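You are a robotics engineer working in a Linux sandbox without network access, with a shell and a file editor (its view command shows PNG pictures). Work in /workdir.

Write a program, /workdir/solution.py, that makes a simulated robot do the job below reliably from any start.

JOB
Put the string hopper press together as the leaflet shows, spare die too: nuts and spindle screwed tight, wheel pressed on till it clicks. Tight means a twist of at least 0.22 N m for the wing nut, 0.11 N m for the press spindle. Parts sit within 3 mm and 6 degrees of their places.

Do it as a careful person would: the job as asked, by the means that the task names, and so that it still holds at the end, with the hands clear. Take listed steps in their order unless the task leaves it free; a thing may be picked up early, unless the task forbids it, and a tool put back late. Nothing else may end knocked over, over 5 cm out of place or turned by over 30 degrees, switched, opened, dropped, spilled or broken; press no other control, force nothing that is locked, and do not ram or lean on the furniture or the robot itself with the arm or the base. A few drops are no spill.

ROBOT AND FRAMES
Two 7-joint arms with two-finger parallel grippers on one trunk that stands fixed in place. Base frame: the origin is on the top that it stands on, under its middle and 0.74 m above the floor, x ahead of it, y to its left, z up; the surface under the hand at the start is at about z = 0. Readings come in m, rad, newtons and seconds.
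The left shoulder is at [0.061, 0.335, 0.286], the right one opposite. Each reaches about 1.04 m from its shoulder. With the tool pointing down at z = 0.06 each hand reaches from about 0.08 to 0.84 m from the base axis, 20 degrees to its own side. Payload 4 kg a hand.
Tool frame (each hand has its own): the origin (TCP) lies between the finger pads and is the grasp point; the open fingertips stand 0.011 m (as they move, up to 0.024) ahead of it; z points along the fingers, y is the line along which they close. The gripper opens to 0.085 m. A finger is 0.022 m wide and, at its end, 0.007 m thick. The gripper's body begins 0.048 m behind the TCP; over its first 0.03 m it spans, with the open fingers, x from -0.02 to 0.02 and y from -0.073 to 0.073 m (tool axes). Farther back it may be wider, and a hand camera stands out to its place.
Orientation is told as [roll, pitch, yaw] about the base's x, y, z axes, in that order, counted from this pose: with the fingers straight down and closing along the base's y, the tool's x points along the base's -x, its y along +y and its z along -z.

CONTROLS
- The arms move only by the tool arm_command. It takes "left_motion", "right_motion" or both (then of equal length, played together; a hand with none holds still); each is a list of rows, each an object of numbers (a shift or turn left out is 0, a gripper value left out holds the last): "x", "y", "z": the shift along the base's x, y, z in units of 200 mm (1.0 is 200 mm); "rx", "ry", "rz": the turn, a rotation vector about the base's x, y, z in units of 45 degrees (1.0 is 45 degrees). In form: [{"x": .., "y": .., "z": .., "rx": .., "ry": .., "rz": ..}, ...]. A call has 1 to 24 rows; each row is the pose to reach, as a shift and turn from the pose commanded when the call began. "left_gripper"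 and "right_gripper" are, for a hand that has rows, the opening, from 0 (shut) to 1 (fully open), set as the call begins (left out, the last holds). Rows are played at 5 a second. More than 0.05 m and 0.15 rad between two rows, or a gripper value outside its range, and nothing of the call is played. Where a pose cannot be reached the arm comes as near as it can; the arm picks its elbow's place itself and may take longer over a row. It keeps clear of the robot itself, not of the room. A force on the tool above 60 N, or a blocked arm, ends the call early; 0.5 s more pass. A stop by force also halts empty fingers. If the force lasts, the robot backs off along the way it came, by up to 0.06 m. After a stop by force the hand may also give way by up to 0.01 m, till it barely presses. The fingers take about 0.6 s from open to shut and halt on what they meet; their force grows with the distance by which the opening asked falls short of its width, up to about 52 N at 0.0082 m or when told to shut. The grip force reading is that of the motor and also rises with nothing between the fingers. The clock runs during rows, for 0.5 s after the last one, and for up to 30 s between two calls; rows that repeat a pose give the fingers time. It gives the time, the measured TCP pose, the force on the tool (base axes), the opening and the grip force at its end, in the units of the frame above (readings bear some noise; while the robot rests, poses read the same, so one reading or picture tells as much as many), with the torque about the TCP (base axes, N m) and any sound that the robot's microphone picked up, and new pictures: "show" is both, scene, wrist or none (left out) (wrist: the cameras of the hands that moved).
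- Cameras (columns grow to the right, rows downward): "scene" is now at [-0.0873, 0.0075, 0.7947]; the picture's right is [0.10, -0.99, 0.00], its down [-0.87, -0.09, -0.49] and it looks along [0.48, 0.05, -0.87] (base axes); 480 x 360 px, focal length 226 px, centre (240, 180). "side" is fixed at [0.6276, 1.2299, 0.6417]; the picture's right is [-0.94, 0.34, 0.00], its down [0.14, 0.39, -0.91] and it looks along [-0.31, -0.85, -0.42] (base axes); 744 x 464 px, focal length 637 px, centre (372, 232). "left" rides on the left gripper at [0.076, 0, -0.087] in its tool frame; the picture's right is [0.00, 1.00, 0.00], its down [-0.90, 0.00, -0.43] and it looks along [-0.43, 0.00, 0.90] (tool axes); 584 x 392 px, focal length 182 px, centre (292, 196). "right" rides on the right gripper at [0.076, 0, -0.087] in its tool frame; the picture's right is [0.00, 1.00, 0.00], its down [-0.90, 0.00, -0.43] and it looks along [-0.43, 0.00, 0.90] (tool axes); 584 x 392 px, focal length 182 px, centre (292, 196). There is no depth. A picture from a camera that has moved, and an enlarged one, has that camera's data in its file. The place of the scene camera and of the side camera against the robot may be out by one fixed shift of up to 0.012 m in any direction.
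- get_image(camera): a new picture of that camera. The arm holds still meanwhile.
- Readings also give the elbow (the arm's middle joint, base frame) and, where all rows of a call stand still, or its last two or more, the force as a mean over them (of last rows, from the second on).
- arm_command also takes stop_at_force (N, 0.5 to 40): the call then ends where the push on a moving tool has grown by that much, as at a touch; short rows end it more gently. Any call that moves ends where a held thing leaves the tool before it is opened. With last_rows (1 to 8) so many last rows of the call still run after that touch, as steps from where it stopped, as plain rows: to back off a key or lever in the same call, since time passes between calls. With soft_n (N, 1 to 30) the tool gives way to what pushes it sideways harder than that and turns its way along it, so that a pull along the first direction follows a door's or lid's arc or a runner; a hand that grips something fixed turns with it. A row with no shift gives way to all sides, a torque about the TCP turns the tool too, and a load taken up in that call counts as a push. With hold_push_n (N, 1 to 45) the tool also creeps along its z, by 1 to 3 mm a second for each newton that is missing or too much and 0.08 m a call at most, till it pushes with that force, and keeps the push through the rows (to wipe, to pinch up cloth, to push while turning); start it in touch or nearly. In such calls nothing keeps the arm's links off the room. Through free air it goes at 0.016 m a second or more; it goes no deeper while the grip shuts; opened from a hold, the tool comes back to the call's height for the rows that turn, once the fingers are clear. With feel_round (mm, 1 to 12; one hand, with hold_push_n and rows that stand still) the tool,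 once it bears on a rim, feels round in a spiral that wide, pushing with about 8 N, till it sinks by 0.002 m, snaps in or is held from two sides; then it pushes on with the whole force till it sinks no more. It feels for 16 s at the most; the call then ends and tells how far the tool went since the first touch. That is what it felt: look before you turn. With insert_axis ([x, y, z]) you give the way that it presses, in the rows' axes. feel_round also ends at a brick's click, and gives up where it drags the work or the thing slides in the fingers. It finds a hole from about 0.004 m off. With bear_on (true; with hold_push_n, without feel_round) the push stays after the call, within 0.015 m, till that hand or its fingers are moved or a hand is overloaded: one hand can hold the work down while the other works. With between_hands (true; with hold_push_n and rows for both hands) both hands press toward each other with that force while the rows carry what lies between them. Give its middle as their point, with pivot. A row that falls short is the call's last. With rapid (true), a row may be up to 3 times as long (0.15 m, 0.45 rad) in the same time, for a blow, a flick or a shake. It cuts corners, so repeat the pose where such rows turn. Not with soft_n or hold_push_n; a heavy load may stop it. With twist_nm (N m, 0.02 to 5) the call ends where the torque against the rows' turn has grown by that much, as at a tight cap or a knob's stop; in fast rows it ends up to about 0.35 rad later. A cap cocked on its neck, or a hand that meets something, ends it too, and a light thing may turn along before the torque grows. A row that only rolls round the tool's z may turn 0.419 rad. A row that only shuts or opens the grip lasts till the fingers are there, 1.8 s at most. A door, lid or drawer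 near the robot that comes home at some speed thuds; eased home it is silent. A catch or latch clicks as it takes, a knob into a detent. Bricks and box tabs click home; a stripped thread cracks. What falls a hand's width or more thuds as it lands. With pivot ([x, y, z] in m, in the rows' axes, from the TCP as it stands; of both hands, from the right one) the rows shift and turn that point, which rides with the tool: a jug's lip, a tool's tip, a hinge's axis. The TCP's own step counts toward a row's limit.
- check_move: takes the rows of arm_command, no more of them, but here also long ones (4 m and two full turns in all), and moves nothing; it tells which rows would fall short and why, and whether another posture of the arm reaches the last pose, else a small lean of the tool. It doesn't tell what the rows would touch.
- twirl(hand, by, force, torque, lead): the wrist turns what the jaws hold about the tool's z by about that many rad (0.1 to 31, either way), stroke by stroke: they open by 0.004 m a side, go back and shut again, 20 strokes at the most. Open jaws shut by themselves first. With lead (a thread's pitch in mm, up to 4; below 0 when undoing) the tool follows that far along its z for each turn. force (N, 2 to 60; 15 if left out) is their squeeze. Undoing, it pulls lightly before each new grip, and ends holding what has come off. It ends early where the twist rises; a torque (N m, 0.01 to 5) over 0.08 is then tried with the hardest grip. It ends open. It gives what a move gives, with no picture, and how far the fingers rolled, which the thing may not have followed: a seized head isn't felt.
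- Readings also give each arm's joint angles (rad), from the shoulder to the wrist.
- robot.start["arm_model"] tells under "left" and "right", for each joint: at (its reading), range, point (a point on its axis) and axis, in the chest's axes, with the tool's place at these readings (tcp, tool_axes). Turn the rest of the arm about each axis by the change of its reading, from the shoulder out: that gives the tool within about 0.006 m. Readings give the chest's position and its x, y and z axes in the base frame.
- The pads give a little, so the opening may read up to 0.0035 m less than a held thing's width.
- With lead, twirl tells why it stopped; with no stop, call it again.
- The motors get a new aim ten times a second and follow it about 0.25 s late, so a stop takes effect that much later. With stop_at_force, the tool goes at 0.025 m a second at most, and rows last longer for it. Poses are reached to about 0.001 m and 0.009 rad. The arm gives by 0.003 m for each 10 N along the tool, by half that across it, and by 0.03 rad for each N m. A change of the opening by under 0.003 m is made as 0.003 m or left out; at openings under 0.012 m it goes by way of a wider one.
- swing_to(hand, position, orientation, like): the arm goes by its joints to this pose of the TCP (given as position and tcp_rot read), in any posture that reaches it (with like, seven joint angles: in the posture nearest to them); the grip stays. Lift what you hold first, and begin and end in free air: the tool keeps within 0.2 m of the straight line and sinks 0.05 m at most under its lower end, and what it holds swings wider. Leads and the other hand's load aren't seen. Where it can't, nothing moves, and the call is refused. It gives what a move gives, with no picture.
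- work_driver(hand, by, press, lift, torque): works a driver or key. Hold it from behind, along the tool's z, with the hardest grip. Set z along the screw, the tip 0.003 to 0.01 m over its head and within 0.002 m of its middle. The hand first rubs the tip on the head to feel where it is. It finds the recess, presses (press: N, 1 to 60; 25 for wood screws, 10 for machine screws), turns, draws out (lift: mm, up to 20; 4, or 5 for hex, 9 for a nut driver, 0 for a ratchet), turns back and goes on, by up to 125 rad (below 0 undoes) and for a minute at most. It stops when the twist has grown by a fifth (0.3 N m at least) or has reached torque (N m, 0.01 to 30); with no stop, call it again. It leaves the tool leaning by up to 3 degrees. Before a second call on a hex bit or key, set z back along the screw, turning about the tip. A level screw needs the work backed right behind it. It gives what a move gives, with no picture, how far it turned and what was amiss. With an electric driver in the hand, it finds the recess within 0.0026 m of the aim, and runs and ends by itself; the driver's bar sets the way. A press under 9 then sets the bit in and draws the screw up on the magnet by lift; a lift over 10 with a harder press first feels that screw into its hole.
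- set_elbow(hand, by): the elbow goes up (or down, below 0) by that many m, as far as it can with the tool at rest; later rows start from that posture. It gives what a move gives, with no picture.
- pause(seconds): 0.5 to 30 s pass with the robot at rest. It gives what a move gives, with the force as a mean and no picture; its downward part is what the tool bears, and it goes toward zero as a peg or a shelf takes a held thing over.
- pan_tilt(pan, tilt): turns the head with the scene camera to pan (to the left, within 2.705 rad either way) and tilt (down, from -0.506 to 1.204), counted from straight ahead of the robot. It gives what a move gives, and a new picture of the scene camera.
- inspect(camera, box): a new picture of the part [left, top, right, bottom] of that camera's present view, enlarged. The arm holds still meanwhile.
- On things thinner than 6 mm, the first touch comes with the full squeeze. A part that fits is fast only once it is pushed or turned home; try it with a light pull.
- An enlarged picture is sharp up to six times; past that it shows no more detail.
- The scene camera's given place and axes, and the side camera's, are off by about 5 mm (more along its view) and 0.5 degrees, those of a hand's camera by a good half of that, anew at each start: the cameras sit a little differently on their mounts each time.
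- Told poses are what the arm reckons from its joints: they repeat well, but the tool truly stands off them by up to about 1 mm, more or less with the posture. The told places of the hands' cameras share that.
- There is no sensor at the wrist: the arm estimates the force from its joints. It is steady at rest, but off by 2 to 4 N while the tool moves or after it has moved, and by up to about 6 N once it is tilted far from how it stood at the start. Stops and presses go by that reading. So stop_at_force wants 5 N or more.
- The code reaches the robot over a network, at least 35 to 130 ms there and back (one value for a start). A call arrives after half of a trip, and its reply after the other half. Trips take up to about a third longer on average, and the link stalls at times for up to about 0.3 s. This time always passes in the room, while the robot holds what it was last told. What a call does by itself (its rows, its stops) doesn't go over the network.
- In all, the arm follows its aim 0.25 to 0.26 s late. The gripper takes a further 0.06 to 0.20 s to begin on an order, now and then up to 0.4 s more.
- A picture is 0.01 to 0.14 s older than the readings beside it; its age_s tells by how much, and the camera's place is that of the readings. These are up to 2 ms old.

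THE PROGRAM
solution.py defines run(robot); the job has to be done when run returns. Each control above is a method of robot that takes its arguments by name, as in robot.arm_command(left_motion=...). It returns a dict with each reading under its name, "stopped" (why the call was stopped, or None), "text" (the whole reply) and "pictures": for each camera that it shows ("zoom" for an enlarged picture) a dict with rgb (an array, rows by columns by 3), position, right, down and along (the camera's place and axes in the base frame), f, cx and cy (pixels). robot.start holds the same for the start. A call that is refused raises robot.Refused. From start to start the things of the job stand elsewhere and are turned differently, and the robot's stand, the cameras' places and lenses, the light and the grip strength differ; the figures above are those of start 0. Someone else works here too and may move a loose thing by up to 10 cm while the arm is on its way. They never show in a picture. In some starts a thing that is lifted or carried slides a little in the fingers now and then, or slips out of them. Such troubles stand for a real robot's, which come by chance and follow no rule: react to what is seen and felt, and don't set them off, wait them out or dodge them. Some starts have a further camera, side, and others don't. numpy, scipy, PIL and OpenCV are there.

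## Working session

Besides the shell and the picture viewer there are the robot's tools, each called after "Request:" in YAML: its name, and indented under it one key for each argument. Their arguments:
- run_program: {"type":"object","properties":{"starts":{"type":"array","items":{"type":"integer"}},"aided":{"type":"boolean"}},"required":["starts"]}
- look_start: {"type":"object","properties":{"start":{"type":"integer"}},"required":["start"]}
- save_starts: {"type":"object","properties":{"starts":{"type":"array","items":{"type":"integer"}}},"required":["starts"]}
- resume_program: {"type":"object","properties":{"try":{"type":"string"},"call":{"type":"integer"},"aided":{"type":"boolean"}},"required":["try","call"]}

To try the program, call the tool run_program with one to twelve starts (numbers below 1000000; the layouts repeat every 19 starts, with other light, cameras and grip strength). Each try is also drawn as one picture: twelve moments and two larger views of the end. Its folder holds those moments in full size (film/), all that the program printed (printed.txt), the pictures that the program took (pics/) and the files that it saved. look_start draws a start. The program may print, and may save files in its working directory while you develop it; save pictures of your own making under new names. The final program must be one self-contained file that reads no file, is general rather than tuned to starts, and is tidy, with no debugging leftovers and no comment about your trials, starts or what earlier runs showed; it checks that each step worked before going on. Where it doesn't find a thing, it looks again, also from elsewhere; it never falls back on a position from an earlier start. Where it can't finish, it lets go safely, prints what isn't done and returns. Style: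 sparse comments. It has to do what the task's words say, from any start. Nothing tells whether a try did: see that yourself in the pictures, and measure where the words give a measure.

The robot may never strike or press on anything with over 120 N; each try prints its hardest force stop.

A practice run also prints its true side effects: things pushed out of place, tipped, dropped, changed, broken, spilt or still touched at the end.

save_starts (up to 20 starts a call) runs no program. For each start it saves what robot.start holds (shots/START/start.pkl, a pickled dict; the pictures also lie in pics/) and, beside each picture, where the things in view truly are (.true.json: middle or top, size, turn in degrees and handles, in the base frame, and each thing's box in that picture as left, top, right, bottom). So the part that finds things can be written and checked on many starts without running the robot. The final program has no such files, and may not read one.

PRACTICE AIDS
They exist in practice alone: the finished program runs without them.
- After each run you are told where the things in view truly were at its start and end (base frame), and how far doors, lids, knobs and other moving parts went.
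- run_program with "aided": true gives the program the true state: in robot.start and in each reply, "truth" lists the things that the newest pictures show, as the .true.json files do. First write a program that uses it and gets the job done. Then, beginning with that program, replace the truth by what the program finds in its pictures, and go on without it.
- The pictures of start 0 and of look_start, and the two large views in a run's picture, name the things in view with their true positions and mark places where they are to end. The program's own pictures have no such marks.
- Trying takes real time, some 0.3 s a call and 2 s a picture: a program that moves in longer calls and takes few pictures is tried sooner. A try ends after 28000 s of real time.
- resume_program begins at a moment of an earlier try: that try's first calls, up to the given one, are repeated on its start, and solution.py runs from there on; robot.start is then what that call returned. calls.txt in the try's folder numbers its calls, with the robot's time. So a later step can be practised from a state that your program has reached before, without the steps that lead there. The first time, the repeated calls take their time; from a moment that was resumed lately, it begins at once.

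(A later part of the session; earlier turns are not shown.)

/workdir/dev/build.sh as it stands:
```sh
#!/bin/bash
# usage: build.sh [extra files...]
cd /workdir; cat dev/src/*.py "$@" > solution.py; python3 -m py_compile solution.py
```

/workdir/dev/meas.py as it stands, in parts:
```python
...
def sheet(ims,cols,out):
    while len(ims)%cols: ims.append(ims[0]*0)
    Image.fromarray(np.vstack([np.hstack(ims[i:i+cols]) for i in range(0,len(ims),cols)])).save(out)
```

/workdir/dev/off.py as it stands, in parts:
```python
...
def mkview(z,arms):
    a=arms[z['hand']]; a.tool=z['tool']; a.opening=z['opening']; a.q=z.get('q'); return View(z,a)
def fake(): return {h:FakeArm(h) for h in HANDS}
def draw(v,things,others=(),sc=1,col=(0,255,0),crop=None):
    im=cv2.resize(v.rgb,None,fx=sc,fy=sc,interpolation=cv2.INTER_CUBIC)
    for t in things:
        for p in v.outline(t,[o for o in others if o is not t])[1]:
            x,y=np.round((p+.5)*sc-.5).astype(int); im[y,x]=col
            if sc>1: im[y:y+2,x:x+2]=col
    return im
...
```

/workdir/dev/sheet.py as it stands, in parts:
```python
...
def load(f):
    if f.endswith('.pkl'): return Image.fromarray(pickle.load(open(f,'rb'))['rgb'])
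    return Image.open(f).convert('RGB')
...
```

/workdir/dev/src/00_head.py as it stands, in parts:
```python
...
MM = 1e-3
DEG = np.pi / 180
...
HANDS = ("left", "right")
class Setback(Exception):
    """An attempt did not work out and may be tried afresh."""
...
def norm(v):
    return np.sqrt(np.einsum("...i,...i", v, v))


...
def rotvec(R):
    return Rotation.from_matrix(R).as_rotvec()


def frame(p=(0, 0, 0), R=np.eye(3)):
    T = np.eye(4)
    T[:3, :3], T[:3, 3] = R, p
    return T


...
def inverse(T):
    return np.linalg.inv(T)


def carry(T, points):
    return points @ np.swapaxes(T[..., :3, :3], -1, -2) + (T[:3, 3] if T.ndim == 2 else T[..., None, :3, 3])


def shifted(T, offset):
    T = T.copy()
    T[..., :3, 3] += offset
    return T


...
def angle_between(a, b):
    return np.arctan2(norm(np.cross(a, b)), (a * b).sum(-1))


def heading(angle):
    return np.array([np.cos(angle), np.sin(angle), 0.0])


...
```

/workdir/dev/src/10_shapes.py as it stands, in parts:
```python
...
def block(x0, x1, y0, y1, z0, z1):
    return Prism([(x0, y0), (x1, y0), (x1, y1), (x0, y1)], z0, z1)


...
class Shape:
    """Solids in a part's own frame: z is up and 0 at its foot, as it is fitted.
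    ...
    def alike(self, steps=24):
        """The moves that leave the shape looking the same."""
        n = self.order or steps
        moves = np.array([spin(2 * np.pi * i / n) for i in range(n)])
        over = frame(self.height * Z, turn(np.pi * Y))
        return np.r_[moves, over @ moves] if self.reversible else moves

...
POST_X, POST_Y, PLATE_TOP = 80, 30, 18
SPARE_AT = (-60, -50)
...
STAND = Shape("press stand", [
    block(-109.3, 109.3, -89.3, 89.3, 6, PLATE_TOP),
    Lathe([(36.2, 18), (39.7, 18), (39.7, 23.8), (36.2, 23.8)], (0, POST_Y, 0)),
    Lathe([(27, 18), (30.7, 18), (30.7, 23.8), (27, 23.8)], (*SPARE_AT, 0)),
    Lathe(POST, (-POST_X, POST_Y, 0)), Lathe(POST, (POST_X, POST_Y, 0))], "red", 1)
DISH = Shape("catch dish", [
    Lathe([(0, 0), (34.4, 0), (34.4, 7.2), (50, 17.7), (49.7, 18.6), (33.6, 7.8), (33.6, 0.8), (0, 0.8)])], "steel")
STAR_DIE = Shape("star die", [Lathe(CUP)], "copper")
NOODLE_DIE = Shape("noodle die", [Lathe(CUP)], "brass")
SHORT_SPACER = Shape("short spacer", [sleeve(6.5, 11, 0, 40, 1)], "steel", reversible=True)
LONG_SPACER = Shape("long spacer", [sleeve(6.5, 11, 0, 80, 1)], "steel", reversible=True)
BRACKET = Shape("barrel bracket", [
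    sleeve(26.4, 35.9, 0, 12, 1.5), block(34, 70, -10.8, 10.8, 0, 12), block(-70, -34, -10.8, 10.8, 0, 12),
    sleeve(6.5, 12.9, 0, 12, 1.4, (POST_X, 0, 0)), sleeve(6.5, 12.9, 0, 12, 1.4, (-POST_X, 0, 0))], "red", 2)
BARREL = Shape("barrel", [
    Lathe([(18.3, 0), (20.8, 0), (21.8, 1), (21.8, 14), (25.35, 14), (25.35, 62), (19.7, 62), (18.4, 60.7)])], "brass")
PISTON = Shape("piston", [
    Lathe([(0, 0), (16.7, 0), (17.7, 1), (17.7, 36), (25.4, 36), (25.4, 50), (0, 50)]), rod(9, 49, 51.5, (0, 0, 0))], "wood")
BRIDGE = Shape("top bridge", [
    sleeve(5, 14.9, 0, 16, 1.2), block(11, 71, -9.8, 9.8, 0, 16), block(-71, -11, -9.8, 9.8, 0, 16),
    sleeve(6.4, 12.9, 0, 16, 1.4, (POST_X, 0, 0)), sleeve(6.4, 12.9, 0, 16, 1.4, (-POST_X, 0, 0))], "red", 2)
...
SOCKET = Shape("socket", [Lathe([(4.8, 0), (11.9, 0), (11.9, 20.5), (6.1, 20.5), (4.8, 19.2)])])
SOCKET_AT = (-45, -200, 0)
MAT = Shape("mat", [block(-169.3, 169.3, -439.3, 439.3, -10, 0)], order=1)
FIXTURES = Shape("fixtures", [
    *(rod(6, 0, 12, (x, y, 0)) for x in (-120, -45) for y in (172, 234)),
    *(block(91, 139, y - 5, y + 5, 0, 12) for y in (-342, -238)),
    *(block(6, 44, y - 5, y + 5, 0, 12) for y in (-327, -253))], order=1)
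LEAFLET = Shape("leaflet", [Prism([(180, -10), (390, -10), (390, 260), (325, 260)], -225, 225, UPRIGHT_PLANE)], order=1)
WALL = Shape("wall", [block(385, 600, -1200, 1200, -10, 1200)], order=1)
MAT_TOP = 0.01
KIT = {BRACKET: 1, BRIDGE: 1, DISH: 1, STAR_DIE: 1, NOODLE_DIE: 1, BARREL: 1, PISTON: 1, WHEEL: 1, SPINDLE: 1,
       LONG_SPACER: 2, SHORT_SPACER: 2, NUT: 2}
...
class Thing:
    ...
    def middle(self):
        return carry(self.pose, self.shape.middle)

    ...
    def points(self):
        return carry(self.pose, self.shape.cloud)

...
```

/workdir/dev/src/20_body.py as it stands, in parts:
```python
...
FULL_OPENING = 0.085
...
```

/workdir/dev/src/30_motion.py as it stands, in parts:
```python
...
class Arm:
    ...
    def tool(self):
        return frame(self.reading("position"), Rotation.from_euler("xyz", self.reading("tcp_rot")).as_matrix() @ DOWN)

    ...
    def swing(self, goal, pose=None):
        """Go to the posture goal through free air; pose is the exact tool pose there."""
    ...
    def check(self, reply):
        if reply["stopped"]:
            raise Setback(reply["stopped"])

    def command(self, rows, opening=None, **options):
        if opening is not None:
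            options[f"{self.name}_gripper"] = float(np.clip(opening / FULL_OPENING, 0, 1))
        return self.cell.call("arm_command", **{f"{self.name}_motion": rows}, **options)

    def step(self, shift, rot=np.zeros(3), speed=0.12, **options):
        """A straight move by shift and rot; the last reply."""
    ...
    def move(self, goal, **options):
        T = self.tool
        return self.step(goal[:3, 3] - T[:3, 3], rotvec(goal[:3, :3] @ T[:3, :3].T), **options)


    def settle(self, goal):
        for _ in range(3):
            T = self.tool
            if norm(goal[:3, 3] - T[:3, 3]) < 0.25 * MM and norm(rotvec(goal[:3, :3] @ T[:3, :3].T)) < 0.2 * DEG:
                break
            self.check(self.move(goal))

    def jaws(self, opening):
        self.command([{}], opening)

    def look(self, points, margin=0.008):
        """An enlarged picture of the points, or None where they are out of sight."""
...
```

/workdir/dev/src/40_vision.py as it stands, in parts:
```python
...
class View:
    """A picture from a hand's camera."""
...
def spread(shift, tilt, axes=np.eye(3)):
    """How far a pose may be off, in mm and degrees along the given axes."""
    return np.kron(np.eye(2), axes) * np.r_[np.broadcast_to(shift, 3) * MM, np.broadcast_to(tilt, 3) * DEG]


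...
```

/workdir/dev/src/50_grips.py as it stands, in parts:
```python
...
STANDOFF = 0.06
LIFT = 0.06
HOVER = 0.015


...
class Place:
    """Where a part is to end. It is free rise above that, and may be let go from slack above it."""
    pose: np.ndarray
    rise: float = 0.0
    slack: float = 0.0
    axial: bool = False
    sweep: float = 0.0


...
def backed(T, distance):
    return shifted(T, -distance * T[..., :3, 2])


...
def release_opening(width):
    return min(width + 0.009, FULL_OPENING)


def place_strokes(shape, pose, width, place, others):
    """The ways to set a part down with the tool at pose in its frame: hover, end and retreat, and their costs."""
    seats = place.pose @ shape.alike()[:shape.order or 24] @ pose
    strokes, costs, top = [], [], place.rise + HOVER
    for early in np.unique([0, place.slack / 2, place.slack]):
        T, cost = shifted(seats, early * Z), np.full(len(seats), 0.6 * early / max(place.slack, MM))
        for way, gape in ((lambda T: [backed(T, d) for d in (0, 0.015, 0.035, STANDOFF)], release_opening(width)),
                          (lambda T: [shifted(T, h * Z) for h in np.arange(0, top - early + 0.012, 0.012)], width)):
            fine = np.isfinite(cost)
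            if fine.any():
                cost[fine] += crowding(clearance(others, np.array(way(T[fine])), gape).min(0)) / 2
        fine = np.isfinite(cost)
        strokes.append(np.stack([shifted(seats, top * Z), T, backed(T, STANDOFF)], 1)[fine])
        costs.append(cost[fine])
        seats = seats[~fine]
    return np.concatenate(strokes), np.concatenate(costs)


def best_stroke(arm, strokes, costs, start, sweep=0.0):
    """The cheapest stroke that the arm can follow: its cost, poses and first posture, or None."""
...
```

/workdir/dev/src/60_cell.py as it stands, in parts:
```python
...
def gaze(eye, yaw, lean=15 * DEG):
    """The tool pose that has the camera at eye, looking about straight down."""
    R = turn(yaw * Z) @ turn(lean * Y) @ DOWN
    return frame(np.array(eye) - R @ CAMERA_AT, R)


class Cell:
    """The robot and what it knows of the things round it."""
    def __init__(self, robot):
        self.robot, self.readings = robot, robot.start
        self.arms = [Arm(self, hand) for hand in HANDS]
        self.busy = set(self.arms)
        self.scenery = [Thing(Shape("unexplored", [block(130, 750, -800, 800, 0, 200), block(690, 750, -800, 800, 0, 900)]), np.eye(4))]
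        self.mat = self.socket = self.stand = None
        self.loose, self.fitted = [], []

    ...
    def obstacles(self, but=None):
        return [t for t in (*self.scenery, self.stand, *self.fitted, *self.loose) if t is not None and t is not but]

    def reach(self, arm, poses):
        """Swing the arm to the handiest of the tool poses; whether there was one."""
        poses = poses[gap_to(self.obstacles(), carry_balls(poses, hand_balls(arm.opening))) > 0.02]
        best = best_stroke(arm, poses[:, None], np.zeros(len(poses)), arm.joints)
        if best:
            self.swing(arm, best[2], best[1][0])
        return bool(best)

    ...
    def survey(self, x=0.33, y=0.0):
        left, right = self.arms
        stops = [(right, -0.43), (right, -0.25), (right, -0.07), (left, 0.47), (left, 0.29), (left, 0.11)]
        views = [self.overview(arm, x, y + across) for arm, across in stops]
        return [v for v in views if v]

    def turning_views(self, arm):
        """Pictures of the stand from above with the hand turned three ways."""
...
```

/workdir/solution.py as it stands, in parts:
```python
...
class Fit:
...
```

```bash
cd /workdir; python3 - <<'EOF'
import re
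p='dev/src/50_grips.py'; s=open(p).read()
s=s.replace('''HOVER = 0.015
''','''HOVER = 0.012
OVER_POSTS = 0.215
''')
s=s.replace('''    """Where a part is to end. It is free rise above that, and may be let go from slack above it."""
    pose: np.ndarray
    rise: float = 0.0
    slack: float = 0.0
    axial: bool = False
    sweep: float = 0.0
''','''    """A seat at offset on its host. The part is free rise above it, and may be let go from slack above it."""
    host: Thing
    offset: np.ndarray
    rise: float = 0.0
    slack: float = 0.0
    axial: bool = False
    sweep: float = 0.0

    @property
    def pose(self):
        return self.host.pose @ self.offset

    @property
    def top(self):
        """The height above the seat from which the way leads straight down."""
        return max(self.rise + HOVER, LIFT if self.host.shape in (MAT, SOCKET) else OVER_POSTS - self.pose[2, 3])
''')
s=s.replace("strokes, costs, top = [], [], place.rise + HOVER","strokes, costs, top = [], [], place.top")
s=s.replace("hover, end and retreat","top, end and retreat")
open(p,'w').write(s)

p='dev/src/60_cell.py'; s=open(p).read()
s=s.replace('''        self.scenery = [Thing(Shape("unexplored", [block(130, 750, -800, 800, 0, 200), block(690, 750, -800, 800, 0, 900)]), np.eye(4))]
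''','''        self.scenery = [Thing(UNEXPLORED, np.eye(4))]
''')
s+='''
    def on_bench(self, points):
        return (np.abs(carry(inverse(self.mat.pose), points)[:, :2]) < [0.36, 0.72]).all(1)

    def before_leaflet(self, points):
        return points[carry(inverse(self.mat.pose), points)[:, 0] < 0.18]

    def take_stock(self, shift=0.0):
        """Find the mat, the stand and the parts, and calibrate the hands' cameras."""
        views = self.survey(0.33 + shift, shift)
        self.mat = find_plate(MAT, "blue", views, MAT_TOP)
        self.stand = find_plate(STAND, "red", views, 0.028, self.before_leaflet)
        for arm in self.arms[::1 if self.arms[0] in self.busy else -1]:
            self.stand = calibrate(arm, self.stand, self.turning_views(arm))
        self.mat = fit(self.mat, views, spread((3, 3, 0), (0, 0, 0.3)), [self.stand]).thing
        self.socket = Thing(SOCKET, self.mat.pose @ frame(np.array(SOCKET_AT) * MM))
        self.scenery = [self.mat, self.socket, *(Thing(s, self.mat.pose) for s in (FIXTURES, LEAFLET, WALL))]
        self.update(views, self.on_bench)

    def missing(self):
        have = [t.shape for t in (*self.loose, *self.fitted, *(a.held for a in self.arms if a.held))]
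        return [shape for shape, count in KIT.items() for _ in range(count - have.count(shape))]

    def update(self, views, within, any_way=False):
        """Bring the loose parts in a region up to date with the views."""
        for part in [p for p in self.loose if within(p.middle[None])[0]]:
            seen = refine(part, views, self.obstacles(part))
            if seen.count > 30 and seen.score > SURE:
                part.pose = seen.thing.pose
            elif seen.count > 30:
                self.loose.remove(part)
        known = [t for t in self.obstacles() if t.shape is not WALL]
        for found in find_parts(self.missing(), views, known, within, any_way):
            if found.thing.shape in self.missing():
                self.loose.append(found.thing)

    def review(self, spot, radius=0.14, any_way=False):
        """Look again, from two sides, at what lies round the spot."""
        ring = np.array([spot * [1, 1, 0] + radius * heading(a) for a in np.arange(8) * np.pi / 4])
        arm, views = self.arms[int(spot[1] < 0)], []
        arm.jaws(FULL_OPENING)
        for side in (-0.05, 0.05):
            eye = (np.clip(spot[0], 0.2, 0.5), spot[1] + side, 0.4)
            if self.reach(arm, np.array([gaze(eye, yaw * DEG) for yaw in range(0, 360, 30)])):
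                views.append(arm.look(ring))
        if views:
            self.update(views, lambda p: self.on_bench(p) & (norm((p - spot)[:, :2]) < radius), any_way)

    def move_stand(self, pose):
        change = pose @ inverse(self.stand.pose)
        for thing in (self.stand, *self.fitted):
            thing.pose = change @ thing.pose
'''
open(p,'w').write(s)
p='dev/src/10_shapes.py'; s=open(p).read()
s=s.replace('''MAT_TOP = 0.01
''','''UNEXPLORED = Shape("unexplored", [block(130, 750, -800, 800, 0, 200), block(690, 750, -800, 800, 0, 900)], order=1)
MAT_TOP = 0.01
''')
open(p,'w').write(s)
p='dev/src/30_motion.py'; s=open(p).read()
s=s.replace("**options)\n\n\n    def settle","**options)\n\n    def settle")
open(p,'w').write(s)
EOF
cat > dev/src/70_handling.py <<'EOF'


# ---------------------------------------------------------------- handling

class Astray(Setback):
    """A thing is not where it was believed to be."""

    def __init__(self, thing, why):
        super().__init__(f"the {thing.shape.name} {why}")
        self.thing = thing


def nearest(poses, T):
    """The pose that is turned least from T."""
    return poses[np.einsum("nij,ij->n", poses[:, :3, :3], T[:3, :3]).argmax()]


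def sight_loose(arm, part):
    view = arm.look(part.points, 0.012)
    seen = refine(part, [view], arm.cell.obstacles(part)) if view else Fit(part)
    if seen.score < 0.35 or norm(seen.thing.middle - part.middle) > 0.012:
        raise Astray(part, "is not where it was seen")
    part.pose = seen.thing.pose


def sight_held(arm, views):
    """Measure how the part lies between the fingers."""
    part, axes = arm.held, arm.tool[:3, :3]
    part.pose = arm.tool @ arm.grip
    seen = fit(part, views, spread((2.5, 0.7, 2.5), (1.0, 4.0, 1.0), axes), reach=7 * MM)
    if seen.score < 0.3:
        raise Astray(part, "is not in the hand")
    part.pose = seen.thing.pose
    arm.grip = inverse(arm.tool) @ part.pose


def sight_stand(arm, views=()):
    cell = arm.cell
    views = [arm.look(cell.stand.points), *views]
    others = cell.obstacles(cell.stand) + ([arm.held] if arm.held else [])
    level = Thing(STAND, shifted(cell.stand.pose, (MAT_TOP - cell.stand.pose[2, 3]) * Z))
    seen = fit(level, views, spread((2, 2, 0.7), (0, 0, 0.7)), others)
    if seen.score < 0.3:
        raise Astray(cell.stand, "is not where it was seen")
    cell.move_stand(seen.thing.pose)


def take(part, plan):
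    arm, goal, grip = plan.arm, plan.pick, plan.grip
    arm.jaws(plan.opening)
    arm.cell.swing(arm, plan.posture, backed(goal, STANDOFF))
    for back in (0.02, 0):
        sight_loose(arm, part)
        goal = nearest(part.pose @ part.shape.alike(720) @ grip.pose, goal)
        arm.check(arm.move(backed(goal, back), stop_at_force=9))
    arm.settle(goal)
    arm.jaws(0)
    if not -0.005 < arm.opening - grip.width < 0.003:
        raise Astray(part, "was not caught by the fingers")
    arm.cell.loose.remove(part)
    arm.held, arm.grip = part, inverse(arm.tool) @ goal @ inverse(grip.pose)
    arm.check(arm.step(LIFT * Z))
    sight_held(arm, [arm.look(carry(arm.tool @ arm.grip, part.shape.cloud))])


def bring(arm, place):
    """Hold the part just over its place; the tool pose at which it is to be let go."""
    cell, part = arm.cell, arm.held
    strokes, costs = place_strokes(part.shape, inverse(arm.grip), arm.opening, place, cell.obstacles())
    best = best_stroke(arm, strokes, costs, arm.joints, place.sweep)
    if not best:
        raise Setback(f"the {part.shape.name} cannot be set in place from this grip")
    top, end, _ = best[1]
    early = (end @ arm.grip)[2, 3] - place.pose[2, 3]
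    cell.swing(arm, best[2], top)
    on_stand = place.host.shape not in (MAT, SOCKET)

    def aim(height):
        return shifted(nearest(place.pose @ part.shape.alike(720), end @ arm.grip), height * Z) @ inverse(arm.grip)

    if on_stand and place.top > place.rise + HOVER + 0.02:
        part.pose = arm.tool @ arm.grip
        sight_stand(arm)
        arm.check(arm.move(aim(place.top)))
    arm.check(arm.move(aim(place.rise + HOVER), stop_at_force=9))
    for _ in range(3):
        held = carry(arm.tool @ arm.grip, part.shape.cloud)
        view = arm.look(np.r_[held, held - (HOVER + 0.01) * Z])
        sight_held(arm, [view])
        if on_stand:
            sight_stand(arm, [view])
        if place.host.shape not in (MAT, STAND):
            seen = fit(place.host, [view], spread((1, 1, 0.3), 0), cell.obstacles(place.host) + [part], reach=3 * MM)
            if seen.score > 0.3:
                place.host.pose = seen.thing.pose
        before = arm.tool
        arm.settle(aim(place.rise + HOVER))
        if norm(carry(arm.tool @ arm.grip, part.shape.cloud) - carry(before @ arm.grip, part.shape.cloud)).max() < 2.5 * MM:
            break
    return aim(early)


def lower(arm, end):
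    arm.move(shifted(end, -1 * MM * Z), stop_at_force=10)
    if arm.tool[2, 3] - end[2, 3] > 2.5 * MM:
        raise Setback(f"the {arm.held.shape.name} does not go down into its place")


def let_go(arm):
    part = arm.held
    part.pose = arm.tool @ arm.grip
    arm.held = None
    arm.jaws(release_opening(arm.opening + 0.002))
    arm.check(arm.move(backed(arm.tool, STANDOFF), stop_at_force=12))
    return part


def put(arm, place):
    lower(arm, bring(arm, place))
    part = let_go(arm)
    part.pose = nearest(place.pose @ part.shape.alike(720), part.pose)
    return part


def check_seated(arm, part):
    cell = arm.cell
    view = arm.look(part.points)
    seen = fit(part, [view], spread((1.5, 1.5, 1.5), (2, 2, 0)), cell.obstacles(part))
    if seen.score < 0.3 or norm(seen.thing.middle - part.middle) > 2.5 * MM or angle_between(seen.thing.axis, Z) > 4 * DEG:
        raise Astray(part, "does not sit in its place")
EOF
cat > dev/src/80_job.py <<'EOF'


# ----------------------------------------------------------------- the job

@dataclass
class Step:
    shape: Shape
    host: Shape
    at: tuple
    rise: float
    slack: float = 0.0


STEPS = [
    Step(STAR_DIE, STAND, (*SPARE_AT, PLATE_TOP), 6, 4),
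    Step(DISH, STAND, (0, POST_Y, PLATE_TOP), 6, 4),
    *(Step(SHORT_SPACER, STAND, (x, POST_Y, PLATE_TOP), 164, 16) for x in (-POST_X, POST_X)),
    Step(BRACKET, STAND, (0, POST_Y, 58), 124),
    Step(NOODLE_DIE, BRACKET, (0, 0, 0), 12, 4),
    Step(BARREL, NOODLE_DIE, (0, 0, 3.7), 14),
    Step(PISTON, BARREL, (0, 0, 26), 36, 4),
    *(Step(LONG_SPACER, STAND, (x, POST_Y, 70), 112) for x in (-POST_X, POST_X)),
    Step(BRIDGE, STAND, (0, POST_Y, 150), 32)]


def do_step(cell, step):
    host = next(t for t in (cell.stand, *cell.fitted) if t.shape is step.host)
    place = Place(host, frame(np.array(step.at) * MM), step.rise * MM, step.slack * MM)
    plans = [(plan_move(cell.arms, p, place, cell.obstacles(p)), p) for p in cell.loose if p.shape is step.shape]
    plan, part = min((p for p in plans if p[0]), key=lambda p: p[0].cost)
    take(part, plan)
    put(plan.arm, place)
    cell.fitted.append(part)
    check_seated(plan.arm, part)


def assemble(cell, todo):
    while todo:
        do_step(cell, todo[0])
        todo.pop(0)


def run(robot):
    cell, todo = Cell(robot), list(STEPS)
    cell.take_stock()
    assemble(cell, todo)
EOF
cat > dev/trace.py <<'EOF'


# ---- dev harness
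import pickle, time, traceback, base64, zlib, os, inspect as _inspect
np.set_printoptions(precision=1, suppress=True, linewidth=200)
_LOG = open("log.txt", "w")
_N = dict(calls=0, pics=0, cell=None, depth=0)
def log(*a):
    c = _N["cell"]
    print(f"[{_N['calls']} t={c.readings['time_s'] if c else 0:.0f}]", *a, file=_LOG, flush=True)
_call = Cell.call
def _traced_call(self, control, **k):
    _N["cell"] = self
    try:
        r = _call(self, control, **k)
    except Exception as e:
        _N["calls"] += 1; log("REFUSED", control, e); raise
    _N["calls"] += 1
    if control not in ("inspect",):
        h = k.get("hand") or ("left" if "left_motion" in k else "right")
        rows = k.get(h + "_motion")
        last = np.array([rows[-1].get(n, 0) for n in ("x", "y", "z", "rx", "ry", "rz")]) * [200, 200, 200, 45, 45, 45] if rows else ""
        opts = {a: (round(b, 3) if isinstance(b, float) else b) for a, b in k.items() if not a.endswith("motion") and a not in ("hand", "position", "like", "orientation")}
        txt = [l for l in r["text"].split("\n") if not any(l.startswith(p) for p in ("left_", "right_", "time_s", "chest", "head"))]
        log("   ", control[:5], h[0], last, opts or "", "->", np.array(r[h + "_position"]) * 1e3, "F", np.array(r[h + "_force"]), "T", np.array(r[h + "_ft_torque"]) * 100,
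            "o", round(r[h + "_opening"] * 1e3, 1), "ff", r[h + "_finger_force"], "j7", r[h + "_joint angles"][6], "STOP " + r["stopped"] if r["stopped"] else "", " | ".join(txt)[:400] if (r["stopped"] or control == "twirl" or "feel_round" in k or "hear" in r["text"] or "sound" in r["text"].lower()) else "")
    return r
Cell.call = _traced_call
def dumpview(v):
    return dict(rgb=v.rgb, f=v.f, cx=v.centre[0] + .5, cy=v.centre[1] + .5, position=v.told[:3, 3], right=v.told[:3, 0], down=v.told[:3, 1],
                along=v.told[:3, 2], hand=v.arm.name, tool=v.tool_, opening=v.opening_, q=v.q_, error=v.arm.camera_error)
_vinit = View.__init__
def _vi(self, picture, arm):
    _vinit(self, picture, arm); self.tool_, self.opening_, self.q_ = arm.tool, arm.opening, [a.joints for a in arm.cell.arms]
    self.n_ = _N["calls"]
    z = dumpview(self); z["rgb"] = cv2.imencode(".jpg", self.rgb[..., ::-1], [1, 96])[1]
    os.makedirs("v", exist_ok=True); pickle.dump(z, open(f"v/{self.n_}.pkl", "wb"))
View.__init__ = _vi
def _plain(t): return (t.shape.name, t.pose)
def _fitlog(f):
    def g(thing, views, *a, **k):
        _N["depth"] += 1
        try: r = f(thing, views, *a, **k)
        finally: _N["depth"] -= 1
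        if _N["depth"] == 0:
            who = _inspect.stack()[1].function
            axes = views[0].tool_[:3, :3] if who == "sight_held" else np.eye(3)
            log(who, thing.shape.name, [v.n_ for v in views], f"score {r.score:.2f} n {r.count}", "d", (r.thing.middle - thing.middle) @ axes * 1e3, "r", rotvec(r.thing.pose[:3, :3] @ thing.pose[:3, :3].T) @ axes / DEG, "at", r.thing.middle * 1e3, "tilt %.1f" % (angle_between(r.thing.axis, Z) / DEG))
            c = _N["cell"]
            os.makedirs("f", exist_ok=True)
            pickle.dump(dict(views=[v.n_ for v in views], before=_plain(thing), after=_plain(r.thing), others=[_plain(t) for t in c.obstacles(thing) + [a.held for a in c.arms if a.held and a.held is not thing]]), open(f"f/{_N['calls']}_{thing.shape.name.split()[-1]}.pkl", "wb"))
        return r
    return g
def _quiet(f):
    def g(*a, **k):
        _N["depth"] += 1; t0 = time.process_time()
        try: r = f(*a, **k)
        finally: _N["depth"] -= 1
        if f.__name__ == "find_parts": log("find_parts", [s.name for s in a[0]] if len(a[0]) < 6 else len(a[0]), [v.n_ for v in a[1]], "cpu %.0f" % (time.process_time() - t0), *(f"\n      {x.thing.shape.name} {x.score:.2f} {x.thing.middle * 1e3} tilt {angle_between(x.thing.axis, Z) / DEG:.0f}" for x in r))
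        if f.__name__ == "plan_move": log("plan", a[1].shape.name, a[2].host.shape.name, "cpu %.1f" % (time.process_time() - t0), r and (r.arm.name, round(r.cost, 2), "grip z", r.grip.pose[:3, 2].round(2).tolist(), "at", r.grip.pose[:3, 3] * 1e3, "open", r.opening))
        return r
    return g
fit, refine = _fitlog(fit), _fitlog(refine)
find_parts, find_plate, calibrate, plan_move = map(_quiet, (find_parts, find_plate, calibrate, plan_move))
SHAPES = {s.name: s for s in globals().values() if isinstance(s, Shape)}
def save_state(cell, todo):
    st = dict(todo=todo, start=_N["start"], calls=_N["calls"], stand=_plain(cell.stand), scenery=list(map(_plain, cell.scenery)), loose=list(map(_plain, cell.loose)),
              fitted=list(map(_plain, cell.fitted)), busy=[a.name for a in cell.busy], arms=[(a.camera_error, a.held and _plain(a.held), a.grip) for a in cell.arms], readings={k: v for k, v in cell.readings.items() if k not in ("pictures", "truth")})
    os.makedirs("s", exist_ok=True); pickle.dump(st, open(f"s/{_N['calls']}.pkl", "wb"))
def load_state(robot, st):
    now = robot.start
    class R:
        start = st["start"]
        def __getattr__(s, n): return getattr(robot, n)
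    cell = Cell(R()); cell.readings = now if "left_position" in now else st["readings"]
    T = lambda p: Thing(SHAPES[p[0]], p[1])
    cell.stand, cell.scenery, cell.loose, cell.fitted = T(st["stand"]), *(list(map(T, st[k])) for k in ("scenery", "loose", "fitted"))
    cell.mat, cell.socket = cell.scenery[:2]
    cell.busy = {a for a in cell.arms if a.name in st["busy"]}
    for a, (e, h, g) in zip(cell.arms, st["arms"]): a.camera_error, a.held, a.grip = e, h and T(h), g
    _N.update(calls=st["calls"], start=st["start"], cell=cell)
    return cell
_do_step = do_step
def do_step(cell, step):
    i = next(i for i, s in enumerate(STEPS) if s is step)
    log("==== STEP", i, step.shape.name); save_state(cell, i)
    return _do_step(cell, step)
_sinit = Setback.__init__
def _si(self, *a):
    log("!!!! SETBACK", *a); _sinit(self, *a)
Setback.__init__ = _si
RESUME = None
EXPERIMENT = None
_run = run
def run(robot):
    try:
        if RESUME:
            st = pickle.loads(zlib.decompress(base64.b64decode(RESUME)))
            cell = load_state(robot, st)
            return EXPERIMENT(cell) if EXPERIMENT else assemble(cell, STEPS[st["todo"]:])
        s = robot.start
        _N["start"] = {**{k: v for k, v in s.items() if k not in ("pictures", "truth")}, "pictures": {h: {k: v for k, v in s["pictures"][h].items() if k != "rgb"} for h in HANDS}}
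        _run(robot)
    except Exception:
        log(traceback.format_exc()); print(traceback.format_exc()[-300:])
    finally:
        log("END")
EOF
cat > dev/resume.sh <<'EOF'
#!/bin/bash
# usage: resume.sh runs/X call [extra]
cd /workdir; python3 -c "
import base64,zlib
print('RESUME =',base64.b64encode(zlib.compress(open('$1/s/$2.pkl','rb').read())))" > /tmp/resume.py; shift; shift
dev/build.sh dev/trace.py /tmp/resume.py "$@"
EOF
chmod +x dev/resume.sh
cat > dev/show.py <<'EOF'
# usage: show.py run cols item...   item = fit name (e.g. 45_die[:k]) or view number
exec(open('/workdir/dev/off.py').read())
SHAPES={s.name:s for s in list(globals().values()) if isinstance(s,Shape)}
def loadview(run,n):
    z=pickle.load(open(f'{run}/v/{n}.pkl','rb')); z['rgb']=cv2.imdecode(z['rgb'],1)[...,::-1]; a=fake(); a[z['hand']].camera_error=z['error']; return mkview(z,a)
TH=lambda p:Thing(SHAPES[p[0]],p[1])
if __name__=='__main__':
    run,cols=sys.argv[1],int(sys.argv[2]); ims=[]
    for it in sys.argv[3:]:
        if it.isdigit(): ims.append(loadview(run,it).rgb); continue
        it,_,k=it.partition(':'); d=pickle.load(open(f'{run}/f/{it}.pkl','rb'))
        for n in (d['views'] if not k else [d['views'][int(k)]]):
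            v=loadview(run,n); o=list(map(TH,d['others']))
            v2=draw(v,[TH(d['after'])],o); ims.append(v2)
    sheet(ims,cols,'/workdir/pics/a.png')
EOF
dev/build.sh dev/trace.py; grep -n "def sheet" -A14 dev/meas.py
```

```text
26:def sheet(ims,cols,out):
27-    while len(ims)%cols: ims.append(ims[0]*0)
28-    Image.fromarray(np.vstack([np.hstack(ims[i:i+cols]) for i in range(0,len(ims),cols)])).save(out)
```

Request:
run_program:
  starts: [0,1]

```text
start 0: the program ran to its end; ended at 84 s after 48 calls; force stops 0; side effects: none; picture: runs/010_start0/film.png
truly, at the start (base frame, m): press stand middle [0.31, 0.015, 0.101], turned -90.0 degrees; steel catch dish middle [0.464, 0.447, 0.02], turned -99.0 degrees; short spacer middle [0.098, 0.084, 0.01], turned 82.0 degrees; long spacer middle [0.18, 0.269, 0.05], turned 3.0 degrees; short spacer middle [0.235, 0.442, 0.03], turned -13.0 degrees; long spacer middle [0.088, -0.067, 0.01], turned -91.0 degrees; barrel bracket middle [0.425, -0.275, 0.028], turned -90.0 degrees; brass noodle die middle [0.169, 0.406, 0.019], turned 12.0 degrees; copper star die middle [0.307, 0.408, 0.019], turned -132.0 degrees; brass barrel middle [0.56, 0.32, 0.025], turned -92.0 degrees; wooden piston middle [0.331, 0.22, 0.036], turned 171.0 degrees; top bridge middle [0.335, -0.275, 0.03], turned -90.0 degrees; wing nut middle [0.215, -0.369, 0.019], turned -102.0 degrees; wing nut middle [0.233, -0.131, 0.019], turned -81.0 degrees; press spindle middle [0.167, 0.012, 0.025], turned 21.0 degrees; black hand wheel middle [0.122, -0.213, 0.015], turned 163.0 degrees
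truly, at the end (base frame, m): press stand middle [0.31, 0.015, 0.101], turned -90.0 degrees; steel catch dish middle [0.464, 0.447, 0.02], turned -99.0 degrees; short spacer middle [0.098, 0.084, 0.01], turned 82.0 degrees; long spacer middle [0.18, 0.269, 0.05], turned 3.0 degrees; short spacer middle [0.235, 0.442, 0.03], turned -13.0 degrees; long spacer middle [0.088, -0.067, 0.01], turned -91.0 degrees; barrel bracket middle [0.425, -0.275, 0.028], turned -90.0 degrees; brass noodle die middle [0.169, 0.406, 0.019], turned 12.0 degrees; copper star die middle [0.316, 0.294, 0.019], turned -169.0 degrees; brass barrel middle [0.56, 0.32, 0.025], turned -92.0 degrees; wooden piston middle [0.331, 0.22, 0.036], turned 171.0 degrees; top bridge middle [0.335, -0.275, 0.03], turned -90.0 degrees; wing nut middle [0.215, -0.369, 0.019], turned -102.0 degrees; wing nut middle [0.233, -0.131, 0.019], turned -81.0 degrees; press spindle middle [0.167, 0.012, 0.025], turned 21.0 degrees; black hand wheel middle [0.122, -0.213, 0.015], turned 163.0 degrees
er("xyz").tolist()))
        ^^^^^^^^^^^^^^^^^^^^^^^^^^^^^^^^^^^^^^^^^^^^^^^^^^^^^^^^^^^^^^^^^^^^^^^^^^^^^^^
  File "solution.py", line 664, in check
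    raise Setback(reply["stopped"])
<run_path>.Setback: stopped (left hand): the held thing left the tool; the commanded pose is now the measured one

start 1: the program ran to its end; ended at 118 s after 75 calls; force stops 0; side effects: pr dish is still touched; picture: runs/010_start1/film.png
truly, at the start (base frame, m): press stand middle [0.36, -0.035, 0.101], turned -90.0 degrees; steel catch dish middle [0.495, 0.349, 0.02], turned 100.0 degrees; short spacer middle [0.175, 0.154, 0.02], turned -145.0 degrees; long spacer middle [0.174, 0.361, 0.04], turned -146.0 degrees; short spacer middle [0.251, 0.349, 0.03], turned -160.0 degrees; long spacer middle [0.204, -0.023, 0.05], turned -154.0 degrees; barrel bracket middle [0.475, -0.325, 0.028], turned -90.0 degrees; brass noodle die middle [0.162, 0.292, 0.009], turned -87.0 degrees; copper star die middle [0.338, 0.368, 0.019], turned 146.0 degrees; brass barrel middle [0.428, 0.236, 0.041], turned 112.0 degrees; wooden piston middle [0.4, 0.161, 0.036], turned 89.0 degrees; top bridge middle [0.385, -0.325, 0.03], turned -90.0 degrees; wing nut middle [0.148, -0.223, 0.009], turned -19.0 degrees; wing nut middle [0.167, -0.169, 0.009], turned 60.0 degrees; press spindle middle [0.312, -0.422, 0.025], turned -23.0 degrees; black hand wheel middle [0.241, -0.34, 0.019], turned -52.0 degrees
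truly, at the end (base frame, m): press stand middle [0.36, -0.035, 0.101], turned -90.0 degrees; steel catch dish middle [0.494, 0.346, 0.076], turned 101.0 degrees; short spacer middle [0.175, 0.154, 0.02], turned -145.0 degrees; long spacer middle [0.174, 0.361, 0.04], turned -146.0 degrees; short spacer middle [0.251, 0.349, 0.03], turned -160.0 degrees; long spacer middle [0.204, -0.023, 0.05], turned -154.0 degrees; barrel bracket middle [0.475, -0.325, 0.028], turned -90.0 degrees; brass noodle die middle [0.162, 0.292, 0.009], turned -87.0 degrees; copper star die middle [0.31, 0.025, 0.037], turned 48.0 degrees; brass barrel middle [0.428, 0.236, 0.041], turned 112.0 degrees; wooden piston middle [0.4, 0.161, 0.036], turned 89.0 degrees; top bridge middle [0.385, -0.325, 0.03], turned -90.0 degrees; wing nut middle [0.148, -0.223, 0.009], turned -19.0 degrees; wing nut middle [0.167, -0.169, 0.009], turned 60.0 degrees; press spindle middle [0.312, -0.422, 0.025], turned -23.0 degrees; black hand wheel middle [0.241, -0.34, 0.019], turned -52.0 degrees
   sight_held(arm, [arm.look(carry(arm.tool @ arm.grip, part.shape.cloud))])
    ~~~~~~~~~~^^^^^^^^^^^^^^^^^^^^^^^^^^^^^^^^^^^^^^^^^^^^^^^^^^^^^^^^^^^^^^^
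  File "solution.py", line 1421, in sight_held
    raise Astray(part, "is not in the hand")
<run_path>.Astray: the catch dish is not in the hand
```

```bash
cd /workdir; grep -v "^ *File\|^    [a-z ~^]" runs/010_start0/log.txt | sed -n '/find_parts/,$p' | cut -c1-260; echo; sed -n '/STEP 0/,/Traceback/p' runs/010_start1/log.txt | cut -c1-230; tail -3 runs/010_start1/calls.txt
```

```text
[33 t=46] find_parts 15 [3, 5, 7, 10, 12, 14] cpu 17 
[33 t=46] ==== STEP 0 star die
[33 t=46] plan star die press stand cpu 0.3 ('left', np.float64(1.81), 'grip z', [-0.26, 0.0, -0.97], 'at', array([ 3.2,  0. , 26.9]), 'open', 0.077)
[34 t=64]     arm_c l [0 0 0 0 0 0] {'left_gripper': 0.906} -> [299.8 619.6 419.7] F [-0.7 -2.2  1.2] T [ 30. -31. -14.] o 77.2 ff 0.0 j7 -1.346  
[35 t=66]     swing r   -> [ 383.6 -262.4  439.7] F [ 0.2  1.9 -1. ] T [-14.  13.  -4.] o 85.3 ff 0.1 j7 -1.817  
[36 t=69]     swing r   -> [ 300.  -620.5  419.5] F [ 2.1  1.1 -0.6] T [ -4.  41. -22.] o 85.3 ff 0.0 j7 -1.873  
[37 t=72]     swing l   -> [325.3 412.6  95. ] F [0.2 0.3 1.9] T [-2.  0.  6.] o 77.2 ff 0.0 j7 -2.274  
[38 t=72] sight_loose star die [38] score 0.66 n 679 d [0.5 0.  0.1] r [0. 0. 0.] at [308.  407.7  19. ] tilt 0.0
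[39 t=74]     arm_c l [ -9.2  -2.7 -38.7   0.   -0.   -0.1] {'stop_at_force': 9} -> [315.9 409.8  55.9] F [ 1.1 -1.2  0.1] T [22. 16. -4.] o 77.2 ff 0.0 j7 -2.194  
[40 t=74] sight_loose star die [40] score 0.59 n 778 d [-0.2  0.1 -0. ] r [-0. -0.  0.] at [307.8 407.8  18.9] tilt 0.0
[41 t=76]     arm_c l [ -5.   -1.2 -18.9   0.   -0.1  -0. ] {'stop_at_force': 9} -> [311.  408.5  37.7] F [ 0.2 -1.3  0.7] T [ 11.   7. -11.] o 77.2 ff 0.1 j7 -2.15  
[42 t=77]     arm_c l [-0.1  0.1 -0.7  0.  -0.  -0.1]  -> [311.2 408.8  36.5] F [-0.1 -0.7  0.9] T [  4.   2. -14.] o 77.2 ff 0.1 j7 -2.149  
[43 t=78]     arm_c l [-0.3 -0.2  0.5  0.  -0.  -0.1]  -> [311.3 408.7  36.5] F [-0.1 -0.8  0.8] T [  6.   2. -12.] o 77.2 ff 0.0 j7 -2.149  
[44 t=78]     arm_c l [-0.4 -0.1  0.5  0.  -0.  -0. ]  -> [310.4 408.5  37.8] F [ 0.4 -0.6  0.4] T [  1.   9. -17.] o 77.2 ff 0.0 j7 -2.149  
[45 t=80]     arm_c l [0 0 0 0 0 0] {'left_gripper': 0.0} -> [310.6 408.8  37.9] F [ 0.  -0.8  0.4] T [ 17.  -6. -15.] o 58.8 ff 51.1 j7 -2.145  
[46 t=81]     arm_c l [ 0.  0. 60.  0.  0.  0.]  -> [310.6 408.6  98. ] F [ 0.  -0.2 -1.9] T [-5.  5. -9.] o 58.8 ff 50.9 j7 -2.262  
[47 t=81] sight_held star die [47] score 0.63 n 765 d [-0.  -0.3  0.1] r [-0.1  0.  -0. ] at [307.9 407.3  78.9] tilt 0.2
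[48 t=84]     swing l   -> [319.2 284.  140.6] F [ 1.  -0.2  1.3] T [11.  2. -1.] o 0.0 ff 36.9 j7 -2.405 STOP stopped (left hand): the held thing left the tool; the commanded pose is now the measured one heard: thud | stopped (left hand): the held thing left 
[48 t=84] !!!! SETBACK stopped (left hand): the held thing left the tool; the commanded pose is now the measured one
[48 t=84] Traceback (most recent call last):
    _run(robot)
<run_path>.Setback: stopped (left hand): the held thing left the tool; the commanded pose is now the measured one

[48 t=84] END

[34 t=49] ==== STEP 0 star die
[34 t=49] plan star die press stand cpu 0.4 ('left', np.float64(1.57), 'grip z', [-0.26, 0.0, -0.97], 'at', array([ 3.2,  0. , 26.9]), 'open', 0.077)
[35 t=64]     arm_c l [0 0 0 0 0 0] {'left_gripper': 0.906} -> [299.8 620.2 420. ] F [ 1.4 -0.3  0.2] T [13. 26.  6.] o 77.3 ff 0.1 j7 -1.878  
[36 t=68]     swing r   -> [ 299.4 -620.3  420. ] F [ 0.5 -1.  -0.3] T [ 3. -4. -1.] o 85.1 ff 0.1 j7 0.295  
[37 t=70]     swing l   -> [403.6 425.9 338.9] F [ 0.6 -2.4 -1. ] T [49. 19. 40.] o 77.3 ff 0.1 j7 -1.862  
[38 t=72]     swing l   -> [353.9 357.4  94.6] F [ 0.6 -0.4 -1.2] T [27. 40. 19.] o 77.3 ff 0.0 j7 -1.871  
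[39 t=72] sight_loose star die [39] score 0.56 n 681 d [-0.1  0.8 -0.4] r [-0.  0.  0.] at [338.3 367.9  18.6] tilt 0.0
[40 t=75]     arm_c l [ -8.3   6.3 -38.6  -0.   -0.    0.1] {'stop_at_force': 9} -> [346.1 364.1  56.5] F [ 0.8 -0.3 -1.1] T [-1. 31. 18.] o 77.3 ff 0.1 j7 -1.791  
[41 t=75] sight_loose star die [41] score 0.54 n 678 d [-0.2  0.2 -0.2] r [ 0. -0.  0.] at [338.1 368.   18.5] tilt 0.0
[42 t=76]     arm_c l [ -5.2   2.3 -20.   -0.   -0.    0.2] {'stop_at_force': 9} -> [341.2 366.5  36.3] F [ 1.5 -0.7 -2. ] T [28. 35.  5.] o 77.3 ff 0.0 j7 -1.752  
[43 t=77]     arm_c l [-0.3 -0.1  0.2 -0.  -0.  -0.3]  -> [341.3 366.5  36.4] F [ 2.3  0.3 -0.1] T [ 3. 35.  5.] o 77.3 ff 0.0 j7 -1.747  
[44 t=78]     arm_c l [-0.4 -0.1  0.1 -0.  -0.   0.2]  -> [340.1 366.5  36.4] F [ 0.4  0.9 -0.6] T [ -3.  26. -10.] o 77.3 ff 0.0 j7 -1.751  
[45 t=79]     arm_c l [ 0.8 -0.1  0.1  0.1  0.1 -0.3]  -> [341.2 366.4  36.5] F [ 2.5  0.2 -1. ] T [-1. 44. -1.] o 77.3 ff 0.1 j7 -1.747  
[46 t=80]     arm_c l [0 0 0 0 0 0] {'left_gripper': 0.0} -> [341.5 366.4  36.6] F [ 2.   0.1 -0.9] T [-6. 40.  3.] o 58.9 ff 42.7 j7 -1.747  
[47 t=81]     arm_c l [ 0.  0. 60.  0.  0.  0.]  -> [340.9 366.3  97.3] F [ 1.  -1.  -3.3] T [26. 37.  3.] o 58.9 ff 42.6 j7 -1.847  
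[48 t=81] sight_held star die [48] score 0.53 n 763 d [-0.1 -0.2  0.6] r [ 0.2 -0.5  0.1] at [337.4 367.8  78.6] tilt 0.6
[49 t=83]     swing l   -> [293.4 124.8 152.6] F [ 0.9 -2.  -2.2] T [16. 22.  6.] o 58.9 ff 42.8 j7 -1.958  
[50 t=86]     swing l   -> [308.4  20.1 243. ] F [ 0.4 -0.4 -2.9] T [11. 29.  8.] o 58.4 ff 40.2 j7 -1.995  
[51 t=86] sight_stand press stand [51] score 0.52 n 755 d [-0.4  0.4 -0.1] r [0.  0.  0.1] at [359.7 -35.5 103.9] tilt 0.0
[52 t=87]     arm_c l [-0.5  0.6 -0.5  0.1  0.2  0.1]  -> [307.8  21.2 242.4] F [ 1.7  1.3 -1.8] T [-16.  49.   1.] o 58.4 ff 40.8 j7 -1.988  
[53 t=94]     arm_c l [   0.1   -0.5 -169.     0.1   -0.4   -0.1] {'stop_at_force': 9} -> [308.3  20.8  72.6] F [ 0.6 -0.4 -2.5] T [23. 28. 40.] o 57.5 ff 39.2 j7 -1.984  
[54 t=94] sight_held star die [54] score 0.46 n 748 d [-0.5  1.  -0.9] r [-0.6  1.1 -0.1] at [310.4  23.3  54.7] tilt 1.3
[55 t=94] sight_stand press stand [55, 54] score 0.47 n 1061 d [ 1.   0.3 -1. ] r [ 0.   0.  -0.3] at [360.7 -35.2 103. ] tilt 0.0
[56 t=95]     arm_c l [ 0.7  1.8 -0.8 -0.7  1.1 -0.2]  -> [308.5  21.8  72.8] F [ 1.1 -0.4 -2.3] T [ 9. 16. 42.] o 57.5 ff 39.0 j7 -1.96  
[57 t=96]     arm_c l [ 0.5  0.8 -1.  -0.2  0.2 -0.3]  -> [308.9  22.9  71.3] F [ 0.9 -0.9 -2.3] T [18.  8. 38.] o 57.5 ff 39.0 j7 -1.95  
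[58 t=96]     arm_c l [ 0.1 -0.3  0.5  0.3  0.1  0.2]  -> [309.1  22.5  71.8] F [ 1.9 -0.9 -2.5] T [36. 27. 24.] o 57.5 ff 39.4 j7 -1.944  
[59 t=98]     arm_c l [ -0.1   0.1 -19.   -0.2  -0.3   0.3] {'stop_at_force': 10} -> [309.2  22.9  54.9] F [ 2.7 -0.1  5.8] T [27. 47. 41.] o 57.5 ff 39.0 j7 -1.951  
[60 t=99]     arm_c l [0 0 0 0 0 0] {'left_gripper': 0.806} -> [309.1  23.   54.8] F [ 2.2 -0.6  0.7] T [15. 40. 40.] o 68.8 ff 0.0 j7 -1.951  
[61 t=102]     arm_c l [ -7.2 -13.   58.1   0.    0.    0. ] {'stop_at_force': 12} -> [302.    9.6 110.4] F [ 1.4 -0.4 -0.7] T [19. 40. 21.] o 68.8 ff 0.0 j7 -1.986  
[62 t=102] check_seated star die [62] score 0.44 n 783 d [-0.1  0.1  0.7] r [-0.3  0.1  0. ] at [310.8  25.   36.5] tilt 0.3
[62 t=102] ==== STEP 1 catch dish
[62 t=102] plan catch dish press stand cpu 0.9 ('left', np.float64(2.03), 'grip z', [0.0, -0.74, -0.67], 'at', array([ 0. , 58.3, 27.1]), 'open', 0.011)
[63 t=105]     arm_c l [0 0 0 0 0 0] {'left_gripper': 0.129} -> [302.2  10.3 110.9] F [ 1.2 -0.1 -1. ] T [23. 34. 23.] o 10.8 ff 0.1 j7 -1.984  
[64 t=107]     swing l   -> [548.6   0.3 445.6] F [1.9 3.5 0.2] T [-46.  16.  -1.] o 10.8 ff 0.1 j7 -1.566  
[65 t=109]     swing l   -> [495.  245.7  78.4] F [ 1.9 -2.6 -3.6] T [59. 72. 38.] o 10.8 ff 0.1 j7 -1.059  
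[66 t=109] sight_loose catch dish [66] score 0.47 n 684 d [ 1.4 -1.3 -0.9] r [ 0. -0. -0.] at [496.2 347.3  19.5] tilt 0.0
[67 t=112]     arm_c l [  1.2  28.4 -27.7   0.1  -0.1   0. ] {'stop_at_force': 9} -> [496.1 274.6  50.3] F [ 2.5 -1.  -4.6] T [67. 76. 31.] o 10.8 ff 0.0 j7 -1.087  
[68 t=112] sight_loose catch dish [68] score 0.46 n 635 d [-0.7  0.2 -0.1] r [-0.  0.  0.] at [495.5 347.5  19.3] tilt 0.0
[69 t=113]     arm_c l [ -0.6  14.6 -13.2   0.   -0.1  -0.1] {'stop_at_force': 9} -> [495.4 289.   37.7] F [ 3.4 -1.3 -2.8] T [32. 42. 35.] o 10.8 ff 0.0 j7 -1.103  
[70 t=114]     arm_c l [ 0.1  0.2 -0.6  0.  -0.1 -0.1]  -> [495.1 288.9  36.8] F [ 0.1  0.8 -2.5] T [29. 39. 14.] o 10.8 ff 0.4 j7 -1.115  
[71 t=115]     arm_c l [ 0.4  0.3  0.3 -0.   0.4 -0.1]  -> [496.2 288.8  37. ] F [ 2.4 -2.2 -2.5] T [61. 54. 51.] o 10.8 ff 0.4 j7 -1.103  
[72 t=115]     arm_c l [-0.7  0.4  0.1 -0.   0.   0.4]  -> [495.2 290.1  36.9] F [ 1.9 -1.7 -2.3] T [48. 43. 29.] o 10.8 ff 0.1 j7 -1.105  
[73 t=117]     arm_c l [0 0 0 0 0 0] {'left_gripper': 0.0} -> [495.5 291.2  38.7] F [2.8 1.7 0.1] T [75. 66. 37.] o 4.4 ff 39.5 j7 -1.105  
[74 t=118]     arm_c l [ 0.  0. 60.  0.  0.  0.]  -> [495.1 289.3  97.9] F [ 3.  -1.  -4.3] T [54. 86. 23.] o 3.7 ff 39.3 j7 -1.023  
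[75 t=118] sight_held catch dish [75] score 0.26 n 646 d [ 2.8 -0.1 -4.5] r [-0.4 -1.7  0.1] at [497.9 342.1  80.7] tilt 1.9
[75 t=118] !!!! SETBACK the catch dish is not in the hand
[75 t=118] Traceback (most recent call last):
73 116.6 s arm_command
74 117.7 s arm_command
75 117.8 s inspect
```

```bash
cd /workdir; python3 dev/show.py runs/010_start1 2 68_dish 75_dish 54_die 62_die
```

```text
(no output)
```

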